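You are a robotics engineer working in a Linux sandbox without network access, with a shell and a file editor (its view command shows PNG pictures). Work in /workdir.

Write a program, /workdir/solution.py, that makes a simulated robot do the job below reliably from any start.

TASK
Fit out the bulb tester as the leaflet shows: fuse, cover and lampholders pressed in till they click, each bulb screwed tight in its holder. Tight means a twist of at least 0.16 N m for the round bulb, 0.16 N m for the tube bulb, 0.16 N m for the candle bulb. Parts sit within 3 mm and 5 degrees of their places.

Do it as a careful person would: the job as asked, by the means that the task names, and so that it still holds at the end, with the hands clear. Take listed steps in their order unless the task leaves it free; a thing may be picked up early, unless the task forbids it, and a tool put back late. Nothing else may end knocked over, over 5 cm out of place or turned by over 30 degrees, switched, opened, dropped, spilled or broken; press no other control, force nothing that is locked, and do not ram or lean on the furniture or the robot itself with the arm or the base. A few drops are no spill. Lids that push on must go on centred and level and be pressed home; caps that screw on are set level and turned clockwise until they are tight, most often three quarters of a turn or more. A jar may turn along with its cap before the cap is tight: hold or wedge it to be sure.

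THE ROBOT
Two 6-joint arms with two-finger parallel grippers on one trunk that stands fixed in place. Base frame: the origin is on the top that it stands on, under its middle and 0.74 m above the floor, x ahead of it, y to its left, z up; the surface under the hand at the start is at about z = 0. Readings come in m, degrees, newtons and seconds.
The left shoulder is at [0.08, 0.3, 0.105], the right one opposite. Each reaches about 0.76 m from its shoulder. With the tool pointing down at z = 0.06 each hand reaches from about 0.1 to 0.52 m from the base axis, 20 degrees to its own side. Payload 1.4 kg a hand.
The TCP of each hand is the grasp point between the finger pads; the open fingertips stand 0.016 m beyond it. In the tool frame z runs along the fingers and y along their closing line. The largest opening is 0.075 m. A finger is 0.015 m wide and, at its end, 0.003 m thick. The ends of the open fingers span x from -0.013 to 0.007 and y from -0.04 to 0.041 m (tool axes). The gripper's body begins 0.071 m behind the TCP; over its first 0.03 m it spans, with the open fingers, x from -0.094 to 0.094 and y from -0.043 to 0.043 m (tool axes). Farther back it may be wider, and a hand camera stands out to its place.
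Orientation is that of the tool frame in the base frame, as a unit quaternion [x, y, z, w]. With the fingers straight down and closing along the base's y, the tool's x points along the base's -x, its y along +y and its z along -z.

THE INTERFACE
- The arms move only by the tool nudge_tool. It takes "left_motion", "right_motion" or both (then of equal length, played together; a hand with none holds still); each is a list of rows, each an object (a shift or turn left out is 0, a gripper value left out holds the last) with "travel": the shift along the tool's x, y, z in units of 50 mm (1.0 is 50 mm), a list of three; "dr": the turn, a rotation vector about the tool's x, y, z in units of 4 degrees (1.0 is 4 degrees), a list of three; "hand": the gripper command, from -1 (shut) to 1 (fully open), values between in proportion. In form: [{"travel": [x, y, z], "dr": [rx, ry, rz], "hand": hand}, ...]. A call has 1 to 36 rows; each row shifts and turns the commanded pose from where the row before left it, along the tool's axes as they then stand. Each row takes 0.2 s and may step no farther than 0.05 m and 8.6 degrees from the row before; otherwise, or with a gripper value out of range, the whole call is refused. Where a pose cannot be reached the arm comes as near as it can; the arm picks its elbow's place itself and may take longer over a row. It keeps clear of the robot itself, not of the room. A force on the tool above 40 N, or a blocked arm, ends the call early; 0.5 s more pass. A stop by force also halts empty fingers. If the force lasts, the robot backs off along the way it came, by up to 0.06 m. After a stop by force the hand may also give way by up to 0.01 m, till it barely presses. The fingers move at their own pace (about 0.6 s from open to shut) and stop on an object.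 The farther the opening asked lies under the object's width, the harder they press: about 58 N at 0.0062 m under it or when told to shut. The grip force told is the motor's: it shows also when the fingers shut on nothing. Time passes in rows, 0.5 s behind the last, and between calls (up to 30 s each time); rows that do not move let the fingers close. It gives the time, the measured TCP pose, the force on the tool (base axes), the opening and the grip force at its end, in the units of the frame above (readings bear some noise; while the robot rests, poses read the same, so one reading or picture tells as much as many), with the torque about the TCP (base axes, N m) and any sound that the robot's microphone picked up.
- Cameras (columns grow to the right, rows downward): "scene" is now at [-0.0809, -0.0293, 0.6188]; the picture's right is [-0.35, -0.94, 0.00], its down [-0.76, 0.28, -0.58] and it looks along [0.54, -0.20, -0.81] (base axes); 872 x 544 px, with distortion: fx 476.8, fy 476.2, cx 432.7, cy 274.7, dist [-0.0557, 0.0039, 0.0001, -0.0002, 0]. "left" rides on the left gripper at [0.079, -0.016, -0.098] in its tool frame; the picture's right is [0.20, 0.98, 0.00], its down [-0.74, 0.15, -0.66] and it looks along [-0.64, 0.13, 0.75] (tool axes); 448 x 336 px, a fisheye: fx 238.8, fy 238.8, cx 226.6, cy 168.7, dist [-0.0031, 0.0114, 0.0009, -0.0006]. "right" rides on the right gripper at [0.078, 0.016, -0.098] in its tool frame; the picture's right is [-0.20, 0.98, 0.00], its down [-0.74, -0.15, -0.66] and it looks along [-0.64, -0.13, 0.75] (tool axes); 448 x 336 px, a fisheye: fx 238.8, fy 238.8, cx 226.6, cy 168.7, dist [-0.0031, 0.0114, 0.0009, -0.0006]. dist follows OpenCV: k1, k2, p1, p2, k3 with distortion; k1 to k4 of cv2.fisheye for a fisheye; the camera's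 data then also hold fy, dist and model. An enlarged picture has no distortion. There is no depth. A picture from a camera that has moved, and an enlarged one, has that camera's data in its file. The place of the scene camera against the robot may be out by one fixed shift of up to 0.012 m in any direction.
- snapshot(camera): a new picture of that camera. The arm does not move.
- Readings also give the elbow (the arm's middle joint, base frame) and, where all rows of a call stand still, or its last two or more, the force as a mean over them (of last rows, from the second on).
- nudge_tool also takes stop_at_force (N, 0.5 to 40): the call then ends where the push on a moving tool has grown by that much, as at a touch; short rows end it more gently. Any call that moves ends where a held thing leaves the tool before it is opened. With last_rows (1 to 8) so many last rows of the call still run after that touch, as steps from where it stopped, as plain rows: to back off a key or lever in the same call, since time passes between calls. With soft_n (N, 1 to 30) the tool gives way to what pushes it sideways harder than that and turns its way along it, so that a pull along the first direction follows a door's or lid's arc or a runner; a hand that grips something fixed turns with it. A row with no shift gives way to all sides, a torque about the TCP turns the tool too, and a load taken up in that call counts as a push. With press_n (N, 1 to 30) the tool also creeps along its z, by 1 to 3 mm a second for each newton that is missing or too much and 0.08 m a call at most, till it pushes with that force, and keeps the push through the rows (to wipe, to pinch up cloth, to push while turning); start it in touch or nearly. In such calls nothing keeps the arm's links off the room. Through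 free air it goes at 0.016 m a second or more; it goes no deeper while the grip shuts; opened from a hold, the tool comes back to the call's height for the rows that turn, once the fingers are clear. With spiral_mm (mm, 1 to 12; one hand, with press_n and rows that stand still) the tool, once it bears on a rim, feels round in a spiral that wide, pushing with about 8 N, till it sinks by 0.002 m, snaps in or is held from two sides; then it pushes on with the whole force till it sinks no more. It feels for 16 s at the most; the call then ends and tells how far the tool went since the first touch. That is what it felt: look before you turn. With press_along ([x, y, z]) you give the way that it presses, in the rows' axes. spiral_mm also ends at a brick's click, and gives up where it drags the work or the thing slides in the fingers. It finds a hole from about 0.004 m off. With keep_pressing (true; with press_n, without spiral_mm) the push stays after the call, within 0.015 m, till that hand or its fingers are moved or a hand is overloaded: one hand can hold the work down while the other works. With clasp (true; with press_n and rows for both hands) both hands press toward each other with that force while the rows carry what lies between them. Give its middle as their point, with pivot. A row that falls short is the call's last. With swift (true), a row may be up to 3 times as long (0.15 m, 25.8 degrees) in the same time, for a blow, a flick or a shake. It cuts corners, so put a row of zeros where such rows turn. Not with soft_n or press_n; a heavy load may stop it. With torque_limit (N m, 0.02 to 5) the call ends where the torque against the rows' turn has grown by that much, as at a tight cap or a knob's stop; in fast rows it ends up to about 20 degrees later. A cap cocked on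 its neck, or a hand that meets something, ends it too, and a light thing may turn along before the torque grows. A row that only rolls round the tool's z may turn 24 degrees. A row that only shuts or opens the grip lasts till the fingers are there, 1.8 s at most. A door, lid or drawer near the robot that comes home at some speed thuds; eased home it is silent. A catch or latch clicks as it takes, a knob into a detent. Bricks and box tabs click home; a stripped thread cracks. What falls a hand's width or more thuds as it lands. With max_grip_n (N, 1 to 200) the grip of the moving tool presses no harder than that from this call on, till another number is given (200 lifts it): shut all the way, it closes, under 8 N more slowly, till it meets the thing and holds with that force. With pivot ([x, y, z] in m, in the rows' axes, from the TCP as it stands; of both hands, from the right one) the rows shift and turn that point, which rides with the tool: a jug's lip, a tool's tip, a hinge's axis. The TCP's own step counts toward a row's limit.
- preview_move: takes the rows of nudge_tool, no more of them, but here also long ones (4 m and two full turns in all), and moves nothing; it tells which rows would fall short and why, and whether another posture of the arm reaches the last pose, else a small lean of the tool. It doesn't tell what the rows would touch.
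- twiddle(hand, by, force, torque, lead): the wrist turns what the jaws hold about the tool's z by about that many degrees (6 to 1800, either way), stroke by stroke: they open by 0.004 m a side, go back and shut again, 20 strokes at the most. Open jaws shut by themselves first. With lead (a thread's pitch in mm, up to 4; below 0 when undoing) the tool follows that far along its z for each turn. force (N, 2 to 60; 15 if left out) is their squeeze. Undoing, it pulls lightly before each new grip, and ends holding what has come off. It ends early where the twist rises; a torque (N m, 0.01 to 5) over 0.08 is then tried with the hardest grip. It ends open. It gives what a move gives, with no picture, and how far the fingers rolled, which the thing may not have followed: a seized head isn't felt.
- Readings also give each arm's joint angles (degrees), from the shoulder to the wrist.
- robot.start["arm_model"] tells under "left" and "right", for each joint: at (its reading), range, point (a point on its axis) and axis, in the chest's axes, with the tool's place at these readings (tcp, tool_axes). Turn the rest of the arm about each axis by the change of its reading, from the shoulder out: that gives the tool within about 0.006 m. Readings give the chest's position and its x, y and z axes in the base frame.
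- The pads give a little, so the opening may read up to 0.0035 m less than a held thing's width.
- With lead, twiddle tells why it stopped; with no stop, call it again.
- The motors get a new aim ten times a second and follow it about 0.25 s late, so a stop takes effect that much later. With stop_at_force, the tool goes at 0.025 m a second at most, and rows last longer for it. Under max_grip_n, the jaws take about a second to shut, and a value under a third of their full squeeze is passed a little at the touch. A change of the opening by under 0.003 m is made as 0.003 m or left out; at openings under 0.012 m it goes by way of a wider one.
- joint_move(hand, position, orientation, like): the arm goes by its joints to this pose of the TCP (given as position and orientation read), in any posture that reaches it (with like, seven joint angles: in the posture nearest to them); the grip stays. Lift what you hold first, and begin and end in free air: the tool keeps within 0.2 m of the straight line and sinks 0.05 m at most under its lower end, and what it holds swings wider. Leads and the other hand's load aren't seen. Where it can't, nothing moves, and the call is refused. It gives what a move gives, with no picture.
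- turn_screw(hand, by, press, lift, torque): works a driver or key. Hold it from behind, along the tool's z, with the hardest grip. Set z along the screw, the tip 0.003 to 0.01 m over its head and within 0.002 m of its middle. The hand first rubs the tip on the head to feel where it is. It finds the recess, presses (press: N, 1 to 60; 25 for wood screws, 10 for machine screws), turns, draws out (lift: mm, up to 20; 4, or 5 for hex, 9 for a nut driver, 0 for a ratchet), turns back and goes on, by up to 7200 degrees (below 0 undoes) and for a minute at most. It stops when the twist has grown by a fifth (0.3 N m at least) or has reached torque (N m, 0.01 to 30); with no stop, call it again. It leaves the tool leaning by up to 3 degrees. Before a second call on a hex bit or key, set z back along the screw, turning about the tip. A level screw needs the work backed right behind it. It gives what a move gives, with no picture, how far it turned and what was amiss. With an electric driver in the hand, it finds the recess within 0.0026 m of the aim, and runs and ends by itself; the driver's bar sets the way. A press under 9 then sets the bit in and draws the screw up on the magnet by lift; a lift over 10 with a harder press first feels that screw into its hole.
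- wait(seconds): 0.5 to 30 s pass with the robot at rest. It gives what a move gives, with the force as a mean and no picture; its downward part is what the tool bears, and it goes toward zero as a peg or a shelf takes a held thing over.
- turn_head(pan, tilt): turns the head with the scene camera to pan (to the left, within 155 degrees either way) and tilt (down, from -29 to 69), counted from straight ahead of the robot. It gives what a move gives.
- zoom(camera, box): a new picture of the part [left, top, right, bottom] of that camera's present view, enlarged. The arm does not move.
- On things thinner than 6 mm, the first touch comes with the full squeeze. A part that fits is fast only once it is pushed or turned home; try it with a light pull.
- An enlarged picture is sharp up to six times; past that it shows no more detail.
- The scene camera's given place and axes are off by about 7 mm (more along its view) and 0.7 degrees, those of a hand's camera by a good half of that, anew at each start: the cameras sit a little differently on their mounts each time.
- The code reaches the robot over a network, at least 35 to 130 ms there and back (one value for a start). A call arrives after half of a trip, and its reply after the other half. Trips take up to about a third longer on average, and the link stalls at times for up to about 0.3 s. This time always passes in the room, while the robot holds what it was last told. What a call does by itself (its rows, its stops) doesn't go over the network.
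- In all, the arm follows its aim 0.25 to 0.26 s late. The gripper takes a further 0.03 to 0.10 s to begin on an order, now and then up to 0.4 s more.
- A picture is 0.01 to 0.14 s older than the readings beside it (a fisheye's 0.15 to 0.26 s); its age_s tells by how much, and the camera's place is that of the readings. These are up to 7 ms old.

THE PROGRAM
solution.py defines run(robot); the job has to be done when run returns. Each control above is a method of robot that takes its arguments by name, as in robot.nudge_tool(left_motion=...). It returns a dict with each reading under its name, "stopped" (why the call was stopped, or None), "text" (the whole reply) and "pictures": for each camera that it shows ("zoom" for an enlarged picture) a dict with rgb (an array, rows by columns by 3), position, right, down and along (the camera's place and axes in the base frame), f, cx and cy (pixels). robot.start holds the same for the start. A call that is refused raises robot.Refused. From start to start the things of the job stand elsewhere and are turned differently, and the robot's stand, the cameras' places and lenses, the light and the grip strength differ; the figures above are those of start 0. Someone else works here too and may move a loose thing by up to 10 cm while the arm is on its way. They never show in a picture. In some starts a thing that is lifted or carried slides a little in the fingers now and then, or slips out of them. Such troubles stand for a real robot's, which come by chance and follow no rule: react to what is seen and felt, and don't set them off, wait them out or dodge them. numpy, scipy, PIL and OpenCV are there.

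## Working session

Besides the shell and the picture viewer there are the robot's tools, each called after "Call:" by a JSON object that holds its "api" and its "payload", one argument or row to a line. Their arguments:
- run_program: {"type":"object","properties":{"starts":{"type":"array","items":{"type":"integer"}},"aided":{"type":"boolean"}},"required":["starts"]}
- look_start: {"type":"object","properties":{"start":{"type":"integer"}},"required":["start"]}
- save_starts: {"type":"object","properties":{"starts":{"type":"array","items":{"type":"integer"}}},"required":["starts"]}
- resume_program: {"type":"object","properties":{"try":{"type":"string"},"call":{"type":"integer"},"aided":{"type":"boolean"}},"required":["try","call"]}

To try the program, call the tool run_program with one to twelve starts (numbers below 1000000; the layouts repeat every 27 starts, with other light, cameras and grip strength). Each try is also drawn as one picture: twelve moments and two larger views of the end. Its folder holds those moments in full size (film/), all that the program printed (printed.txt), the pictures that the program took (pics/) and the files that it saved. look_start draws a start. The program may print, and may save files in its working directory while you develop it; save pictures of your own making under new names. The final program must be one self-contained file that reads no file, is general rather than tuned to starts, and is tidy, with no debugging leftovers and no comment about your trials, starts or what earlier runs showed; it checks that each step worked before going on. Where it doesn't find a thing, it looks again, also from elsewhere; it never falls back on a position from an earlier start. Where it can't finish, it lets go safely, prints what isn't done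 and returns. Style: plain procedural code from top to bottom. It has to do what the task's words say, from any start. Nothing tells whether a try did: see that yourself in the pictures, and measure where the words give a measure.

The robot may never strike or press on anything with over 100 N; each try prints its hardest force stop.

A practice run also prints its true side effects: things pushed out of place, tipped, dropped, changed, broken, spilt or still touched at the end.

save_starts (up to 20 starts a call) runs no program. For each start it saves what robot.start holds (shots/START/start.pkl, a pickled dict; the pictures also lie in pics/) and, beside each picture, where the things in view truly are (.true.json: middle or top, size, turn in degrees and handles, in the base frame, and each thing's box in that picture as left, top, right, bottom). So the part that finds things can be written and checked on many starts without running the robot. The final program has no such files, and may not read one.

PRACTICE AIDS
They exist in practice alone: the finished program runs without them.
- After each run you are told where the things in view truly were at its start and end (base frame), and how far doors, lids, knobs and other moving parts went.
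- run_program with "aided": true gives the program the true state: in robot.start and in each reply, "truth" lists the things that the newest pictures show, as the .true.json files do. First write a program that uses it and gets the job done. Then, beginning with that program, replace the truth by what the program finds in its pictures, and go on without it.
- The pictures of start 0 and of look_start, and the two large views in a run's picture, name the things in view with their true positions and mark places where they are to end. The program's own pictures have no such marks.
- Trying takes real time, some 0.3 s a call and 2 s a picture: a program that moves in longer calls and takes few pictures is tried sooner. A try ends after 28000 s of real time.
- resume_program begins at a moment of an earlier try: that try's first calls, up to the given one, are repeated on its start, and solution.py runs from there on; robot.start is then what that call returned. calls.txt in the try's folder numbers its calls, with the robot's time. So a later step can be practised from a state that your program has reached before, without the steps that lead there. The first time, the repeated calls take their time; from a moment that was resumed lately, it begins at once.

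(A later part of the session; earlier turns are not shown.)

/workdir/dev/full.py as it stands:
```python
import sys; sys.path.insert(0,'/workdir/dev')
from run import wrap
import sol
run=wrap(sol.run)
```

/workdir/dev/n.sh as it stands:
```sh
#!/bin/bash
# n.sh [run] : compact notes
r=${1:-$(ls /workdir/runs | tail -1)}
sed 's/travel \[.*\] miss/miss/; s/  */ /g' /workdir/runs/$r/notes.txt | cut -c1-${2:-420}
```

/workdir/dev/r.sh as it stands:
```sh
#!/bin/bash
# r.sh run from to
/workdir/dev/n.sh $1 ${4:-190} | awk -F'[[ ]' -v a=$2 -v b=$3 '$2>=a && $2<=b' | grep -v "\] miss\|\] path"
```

Call:
{"api": "run_program", "payload": {
  "starts": [189,190,191,192,193,194,195,196,197,198,199,200]
}}

```text
start 189: the program ran to its end; ended at 1022 s after 534 calls; force stops 0; side effects: none; picture: runs/059_start189/film.png
truly, at the start (base frame, m): white lampholder middle [0.186, -0.195, 0.022], turned 150.0 degrees; round bulb middle [0.193, -0.315, 0.019], turned 84.0 degrees; black lampholder middle [0.19, 0.208, 0.022], turned -124.0 degrees; tube bulb middle [0.279, -0.678, 0.014], turned -126.0 degrees; brown lampholder middle [0.432, -0.157, 0.015], turned 127.0 degrees; candle bulb middle [0.373, -0.403, 0.019], turned -73.0 degrees; cartridge fuse middle [0.323, -0.588, 0.005], turned 110.0 degrees; fuse cover middle [0.159, -0.031, 0.014], turned -29.0 degrees; fuse cradle middle [0.32, -0.48, 0.012], turned -90.0 degrees; leaflet middle [0.622, -0.145, 0.133], turned -83.0 degrees; bulb block middle [0.23, -0.49, 0.012], turned -90.0 degrees
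truly, at the end (base frame, m): white lampholder middle [0.34, -0.075, 0.05], turned 179.0 degrees; round bulb middle [0.339, -0.075, 0.095], turned 45.0 degrees; black lampholder middle [0.34, -0.16, 0.05], turned 179.0 degrees; tube bulb middle [0.34, -0.159, 0.101], turned -46.0 degrees; brown lampholder middle [0.34, -0.24, 0.05], turned 178.0 degrees; candle bulb middle [0.34, -0.24, 0.105], turned 72.0 degrees; fuse cover middle [0.34, -0.32, 0.05], turned -90.0 degrees
The tester is fitted out.

start 190: the program ran to its end; ended at 962 s after 486 calls; force stops 0; side effects: none; picture: runs/059_start190/film.png
truly, at the start (base frame, m): white lampholder middle [0.17, 0.028, 0.022], turned -130.0 degrees; round bulb middle [0.372, -0.554, 0.019], turned -106.0 degrees; black lampholder middle [0.18, 0.107, 0.022], turned 114.0 degrees; tube bulb middle [0.536, -0.475, 0.052], turned 88.0 degrees; brown lampholder middle [0.189, -0.055, 0.015], turned -93.0 degrees; candle bulb middle [0.332, -0.419, 0.017], turned 106.0 degrees; cartridge fuse middle [0.267, -0.307, 0.005], turned 133.0 degrees; fuse cover middle [0.211, -0.222, 0.014], turned 107.0 degrees; leaflet middle [0.507, 0.065, 0.133], turned -51.0 degrees; bulb block middle [0.492, -0.428, 0.012], turned -43.0 degrees; fuse cradle middle [0.566, -0.396, 0.012], turned -45.0 degrees
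truly, at the end (base frame, m): white lampholder middle [0.293, -0.095, 0.05], turned -136.0 degrees; round bulb middle [0.293, -0.095, 0.096], turned 57.0 degrees; black lampholder middle [0.353, -0.155, 0.05], turned -46.0 degrees; tube bulb middle [0.353, -0.155, 0.101], turned -43.0 degrees; brown lampholder middle [0.41, -0.212, 0.05], turned -137.0 degrees; candle bulb middle [0.409, -0.212, 0.105], turned 56.0 degrees; fuse cover middle [0.467, -0.269, 0.05], turned -45.0 degrees
Setback: the cartridge fuse is not where it was
The tester is fitted out.

start 191: the program ran to its end; ended at 981 s after 479 calls; force stops 0; side effects: none; picture: runs/059_start191/film.png
truly, at the start (base frame, m): white lampholder middle [0.296, 0.077, 0.022], turned -129.0 degrees; round bulb middle [0.164, -0.235, 0.019], turned -160.0 degrees; black lampholder middle [0.201, 0.109, 0.022], turned 10.0 degrees; tube bulb middle [0.24, -0.197, 0.014], turned -120.0 degrees; brown lampholder middle [0.108, 0.045, 0.015], turned -94.0 degrees; candle bulb middle [0.457, -0.559, 0.017], turned -74.0 degrees; cartridge fuse middle [0.342, -0.291, 0.005], turned -23.0 degrees; fuse cover middle [0.35, -0.008, 0.014], turned -5.0 degrees; fuse cradle middle [0.495, -0.325, 0.012], turned -45.0 degrees; bulb block middle [0.438, -0.396, 0.012], turned -45.0 degrees; leaflet middle [0.562, 0.085, 0.133], turned -57.0 degrees
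truly, at the end (base frame, m): white lampholder middle [0.223, -0.025, 0.05], turned -46.0 degrees; round bulb middle [0.223, -0.025, 0.095], turned 73.0 degrees; black lampholder middle [0.283, -0.085, 0.05], turned 43.0 degrees; tube bulb middle [0.282, -0.085, 0.101], turned 90.0 degrees; brown lampholder middle [0.339, -0.142, 0.05], turned -137.0 degrees; candle bulb middle [0.338, -0.142, 0.105], turned 87.0 degrees; fuse cover middle [0.396, -0.198, 0.05], turned -45.0 degrees
Setback: something is in the hand's way
The tester is fitted out.

start 192: the program ran to its end; ended at 1080 s after 537 calls; force stops 0; side effects: none; picture: runs/059_start192/film.png
truly, at the start (base frame, m): white lampholder middle [0.163, -0.132, 0.022], turned -95.0 degrees; round bulb middle [0.414, -0.422, 0.019], turned -96.0 degrees; black lampholder middle [0.217, 0.153, 0.022], turned -98.0 degrees; tube bulb middle [0.636, -0.525, 0.014], turned 6.0 degrees; brown lampholder middle [0.271, -0.216, 0.015], turned 3.0 degrees; candle bulb middle [0.349, -0.309, 0.017], turned -53.0 degrees; cartridge fuse middle [0.344, -0.186, 0.005], turned 85.0 degrees; fuse cover middle [0.122, -0.011, 0.014], turned 35.0 degrees; bulb block middle [0.509, -0.396, 0.012], turned -45.0 degrees; fuse cradle middle [0.566, -0.325, 0.012], turned -45.0 degrees; leaflet middle [0.547, -0.031, 0.133], turned -43.0 degrees
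truly, at the end (base frame, m): white lampholder middle [0.293, -0.025, 0.05], turned -46.0 degrees; round bulb middle [0.293, -0.024, 0.096], turned -31.0 degrees; black lampholder middle [0.354, -0.085, 0.05], turned -137.0 degrees; tube bulb middle [0.354, -0.085, 0.101], turned 88.0 degrees; brown lampholder middle [0.41, -0.141, 0.05], turned -137.0 degrees; candle bulb middle [0.41, -0.141, 0.104], turned 26.0 degrees; fuse cover middle [0.467, -0.198, 0.05], turned -45.0 degrees
The tester is fitted out.

start 193: the program ran to its end; ended at 998 s after 517 calls; force stops 0; side effects: none; picture: runs/059_start193/film.png
truly, at the start (base frame, m): white lampholder middle [0.095, -0.074, 0.022], turned -116.0 degrees; round bulb middle [0.337, -0.249, 0.019], turned 110.0 degrees; black lampholder middle [0.202, 0.071, 0.022], turned -98.0 degrees; tube bulb middle [0.612, -0.426, 0.014], turned -144.0 degrees; brown lampholder middle [0.176, -0.195, 0.015], turned -12.0 degrees; candle bulb middle [0.381, -0.359, 0.017], turned 35.0 degrees; cartridge fuse middle [0.638, -0.317, 0.005], turned 29.0 degrees; fuse cover middle [0.315, -0.166, 0.014], turned -23.0 degrees; leaflet middle [0.54, 0.203, 0.133], turned -52.0 degrees; bulb block middle [0.509, -0.396, 0.012], turned -45.0 degrees; fuse cradle middle [0.566, -0.325, 0.012], turned -45.0 degrees
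truly, at the end (base frame, m): white lampholder middle [0.293, -0.025, 0.05], turned 134.0 degrees; round bulb middle [0.293, -0.025, 0.095], turned 59.0 degrees; black lampholder middle [0.354, -0.085, 0.05], turned -136.0 degrees; tube bulb middle [0.353, -0.084, 0.101], turned 15.0 degrees; brown lampholder middle [0.41, -0.141, 0.05], turned -137.0 degrees; candle bulb middle [0.41, -0.141, 0.104], turned 28.0 degrees; cartridge fuse middle [0.467, -0.198, 0.052], turned 135.0 degrees; fuse cover middle [0.467, -0.198, 0.05], turned -45.0 degrees
The tester is fitted out.

start 194: the program ran to its end; ended at 1234 s after 613 calls; force stops 0; side effects: none; picture: runs/059_start194/film.png
truly, at the start (base frame, m): white lampholder middle [0.122, -0.101, 0.022], turned -129.0 degrees; round bulb middle [0.401, -0.508, 0.02], turned -151.0 degrees; black lampholder middle [0.436, 0.02, 0.022], turned 36.0 degrees; tube bulb middle [0.384, -0.398, 0.014], turned -84.0 degrees; brown lampholder middle [0.472, 0.172, 0.015], turned 106.0 degrees; candle bulb middle [0.076, -0.542, 0.017], turned -172.0 degrees; cartridge fuse middle [0.218, -0.609, 0.005], turned 161.0 degrees; fuse cover middle [0.331, 0.22, 0.014], turned -143.0 degrees; fuse cradle middle [0.32, -0.48, 0.012], turned -90.0 degrees; leaflet middle [0.651, -0.276, 0.133], turned -73.0 degrees; bulb block middle [0.23, -0.49, 0.012], turned -90.0 degrees
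truly, at the end (base frame, m): white lampholder middle [0.34, -0.075, 0.05], turned 179.0 degrees; round bulb middle [0.34, -0.075, 0.095], turned 43.0 degrees; black lampholder middle [0.34, -0.16, 0.05], turned 89.0 degrees; tube bulb middle [0.339, -0.159, 0.101], turned 14.0 degrees; brown lampholder middle [0.34, -0.24, 0.05], turned 178.0 degrees; candle bulb middle [0.339, -0.24, 0.105], turned -18.0 degrees; fuse cover middle [0.34, -0.32, 0.05], turned 90.0 degrees
Setback: the brown lampholder does not go in
The tester is fitted out.

start 195: the program ran to its end; ended at 988 s after 505 calls; force stops 0; side effects: none; picture: runs/059_start195/film.png
truly, at the start (base frame, m): white lampholder middle [0.21, -0.184, 0.022], turned 138.0 degrees; round bulb middle [0.405, -0.55, 0.019], turned -106.0 degrees; black lampholder middle [0.149, -0.084, 0.022], turned -10.0 degrees; tube bulb middle [0.686, -0.541, 0.014], turned 21.0 degrees; brown lampholder middle [0.1, 0.049, 0.015], turned 142.0 degrees; candle bulb middle [0.261, -0.311, 0.017], turned -42.0 degrees; cartridge fuse middle [0.354, -0.283, 0.005], turned -73.0 degrees; fuse cover middle [0.199, -0.016, 0.014], turned 9.0 degrees; fuse cradle middle [0.566, -0.396, 0.012], turned -45.0 degrees; bulb block middle [0.509, -0.467, 0.012], turned -45.0 degrees; leaflet middle [0.467, 0.079, 0.133], turned -41.0 degrees
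truly, at the end (base frame, m): white lampholder middle [0.293, -0.095, 0.051], turned 134.0 degrees; round bulb middle [0.293, -0.094, 0.096], turned 88.0 degrees; black lampholder middle [0.353, -0.155, 0.05], turned -46.0 degrees; tube bulb middle [0.353, -0.155, 0.101], turned -2.0 degrees; brown lampholder middle [0.41, -0.212, 0.05], turned -137.0 degrees; candle bulb middle [0.41, -0.212, 0.105], turned 28.0 degrees; fuse cover middle [0.467, -0.269, 0.05], turned -45.0 degrees
The tester is fitted out.

start 196: the program ran to its end; ended at 1117 s after 565 calls; force stops 0; side effects: none; picture: runs/059_start196/film.png
truly, at the start (base frame, m): white lampholder middle [0.256, 0.029, 0.022], turned -33.0 degrees; round bulb middle [0.717, -0.492, 0.019], turned 58.0 degrees; black lampholder middle [0.329, -0.234, 0.022], turned -149.0 degrees; tube bulb middle [0.5, -0.549, 0.014], turned -130.0 degrees; brown lampholder middle [0.099, 0.015, 0.015], turned 116.0 degrees; candle bulb middle [0.77, -0.38, 0.017], turned 35.0 degrees; cartridge fuse middle [0.636, -0.325, 0.005], turned -63.0 degrees; fuse cover middle [0.254, -0.144, 0.014], turned -135.0 degrees; leaflet middle [0.53, 0.082, 0.133], turned -59.0 degrees; bulb block middle [0.544, -0.431, 0.012], turned -45.0 degrees; fuse cradle middle [0.587, -0.352, 0.012], turned -51.0 degrees
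truly, at the end (base frame, m): white lampholder middle [0.329, -0.06, 0.05], turned -46.0 degrees; round bulb middle [0.329, -0.06, 0.095], turned -1.0 degrees; black lampholder middle [0.389, -0.12, 0.05], turned -137.0 degrees; tube bulb middle [0.389, -0.12, 0.101], turned 73.0 degrees; brown lampholder middle [0.445, -0.177, 0.05], turned -137.0 degrees; candle bulb middle [0.445, -0.176, 0.105], turned -11.0 degrees; cartridge fuse middle [0.502, -0.233, 0.052], turned 135.0 degrees; fuse cover middle [0.502, -0.233, 0.05], turned 135.0 degrees
Setback: the cartridge fuse is not where it was
The tester is fitted out.

start 197: the program ran to its end; ended at 997 s after 499 calls; force stops 0; side effects: none; picture: runs/059_start197/film.png
truly, at the start (base frame, m): white lampholder middle [0.339, -0.226, 0.022], turned -58.0 degrees; round bulb middle [0.225, -0.36, 0.019], turned 173.0 degrees; black lampholder middle [0.161, -0.044, 0.022], turned 178.0 degrees; tube bulb middle [0.475, -0.523, 0.014], turned -76.0 degrees; brown lampholder middle [0.233, 0.141, 0.015], turned 65.0 degrees; candle bulb middle [0.17, -0.21, 0.017], turned 154.0 degrees; cartridge fuse middle [0.348, -0.307, 0.005], turned -63.0 degrees; fuse cover middle [0.197, -0.109, 0.014], turned 59.0 degrees; bulb block middle [0.509, -0.396, 0.012], turned -45.0 degrees; fuse cradle middle [0.566, -0.325, 0.012], turned -45.0 degrees; leaflet middle [0.608, -0.019, 0.133], turned -50.0 degrees
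truly, at the end (base frame, m): white lampholder middle [0.293, -0.025, 0.05], turned 44.0 degrees; round bulb middle [0.293, -0.024, 0.095], turned 59.0 degrees; black lampholder middle [0.353, -0.085, 0.05], turned 44.0 degrees; tube bulb middle [0.353, -0.085, 0.101], turned 104.0 degrees; brown lampholder middle [0.41, -0.141, 0.05], turned -137.0 degrees; candle bulb middle [0.41, -0.141, 0.104], turned 72.0 degrees; fuse cover middle [0.467, -0.198, 0.05], turned -45.0 degrees
The tester is fitted out.

start 198: the program ran to its end; ended at 1054 s after 557 calls; force stops 0; side effects: none; picture: runs/059_start198/film.png
truly, at the start (base frame, m): white lampholder middle [0.17, -0.234, 0.022], turned -133.0 degrees; round bulb middle [0.221, -0.759, 0.019], turned -97.0 degrees; black lampholder middle [0.206, -0.102, 0.022], turned 50.0 degrees; tube bulb middle [0.162, -0.36, 0.014], turned -148.0 degrees; brown lampholder middle [0.365, 0.169, 0.015], turned -46.0 degrees; candle bulb middle [0.247, -0.22, 0.017], turned -111.0 degrees; cartridge fuse middle [0.356, -0.497, 0.005], turned 8.0 degrees; fuse cover middle [0.486, -0.148, 0.014], turned -8.0 degrees; leaflet middle [0.528, -0.406, 0.133], turned -90.0 degrees; fuse cradle middle [0.375, -0.537, 0.012], turned -67.0 degrees; bulb block middle [0.23, -0.59, 0.012], turned -90.0 degrees
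truly, at the end (base frame, m): white lampholder middle [0.34, -0.175, 0.05], turned -91.0 degrees; round bulb middle [0.34, -0.176, 0.095], turned -63.0 degrees; black lampholder middle [0.34, -0.26, 0.05], turned -2.0 degrees; tube bulb middle [0.34, -0.26, 0.101], turned 51.0 degrees; brown lampholder middle [0.34, -0.34, 0.05], turned 178.0 degrees; candle bulb middle [0.34, -0.34, 0.105], turned -1.0 degrees; fuse cover middle [0.34, -0.42, 0.05], turned -91.0 degrees
Setback: out of reach
The tester is fitted out.

start 199: the program ran to its end; ended at 1065 s after 528 calls; force stops 0; side effects: none; picture: runs/059_start199/film.png
truly, at the start (base frame, m): white lampholder middle [0.216, -0.149, 0.022], turned 62.0 degrees; round bulb middle [0.36, -0.391, 0.019], turned -123.0 degrees; black lampholder middle [0.191, 0.157, 0.022], turned -41.0 degrees; tube bulb middle [0.539, -0.235, 0.014], turned 54.0 degrees; brown lampholder middle [0.239, 0.077, 0.015], turned -4.0 degrees; candle bulb middle [0.234, -0.284, 0.017], turned -103.0 degrees; cartridge fuse middle [0.386, -0.293, 0.005], turned -90.0 degrees; fuse cover middle [0.164, -0.053, 0.014], turned -20.0 degrees; fuse cradle middle [0.566, -0.396, 0.012], turned -45.0 degrees; bulb block middle [0.509, -0.467, 0.012], turned -45.0 degrees; leaflet middle [0.644, -0.015, 0.133], turned -53.0 degrees
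truly, at the end (base frame, m): white lampholder middle [0.293, -0.096, 0.05], turned 44.0 degrees; round bulb middle [0.292, -0.096, 0.096], turned 28.0 degrees; black lampholder middle [0.353, -0.155, 0.05], turned -46.0 degrees; tube bulb middle [0.353, -0.155, 0.101], turned 13.0 degrees; brown lampholder middle [0.41, -0.212, 0.05], turned -137.0 degrees; candle bulb middle [0.41, -0.212, 0.104], turned 59.0 degrees; fuse cover middle [0.467, -0.269, 0.05], turned -45.0 degrees
Setback: the black lampholder is not where it was
Setback: something is in the hand's way
The tester is fitted out.

start 200: the program ran to its end; ended at 1068 s after 531 calls; force stops 0; side effects: none; picture: runs/059_start200/film.png
truly, at the start (base frame, m): white lampholder middle [0.161, 0.056, 0.022], turned -83.0 degrees; round bulb middle [0.3, -0.287, 0.019], turned -123.0 degrees; black lampholder middle [0.147, -0.105, 0.022], turned -36.0 degrees; tube bulb middle [0.232, -0.229, 0.014], turned -66.0 degrees; brown lampholder middle [0.182, 0.146, 0.015], turned -111.0 degrees; candle bulb middle [0.634, -0.306, 0.017], turned 11.0 degrees; cartridge fuse middle [0.315, -0.139, 0.005], turned -30.0 degrees; fuse cover middle [0.143, -0.2, 0.014], turned 122.0 degrees; bulb block middle [0.509, -0.396, 0.012], turned -45.0 degrees; fuse cradle middle [0.566, -0.325, 0.012], turned -45.0 degrees; leaflet middle [0.483, 0.132, 0.133], turned -61.0 degrees
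truly, at the end (base frame, m): white lampholder middle [0.293, -0.025, 0.05], turned -136.0 degrees; round bulb middle [0.293, -0.025, 0.095], turned 59.0 degrees; black lampholder middle [0.354, -0.085, 0.05], turned -47.0 degrees; tube bulb middle [0.353, -0.085, 0.101], turned 33.0 degrees; brown lampholder middle [0.41, -0.141, 0.05], turned -137.0 degrees; candle bulb middle [0.41, -0.141, 0.104], turned 85.0 degrees; fuse cover middle [0.467, -0.198, 0.05], turned 135.0 degrees
Setback: the fuse cover is not where it was
The tester is fitted out.
```

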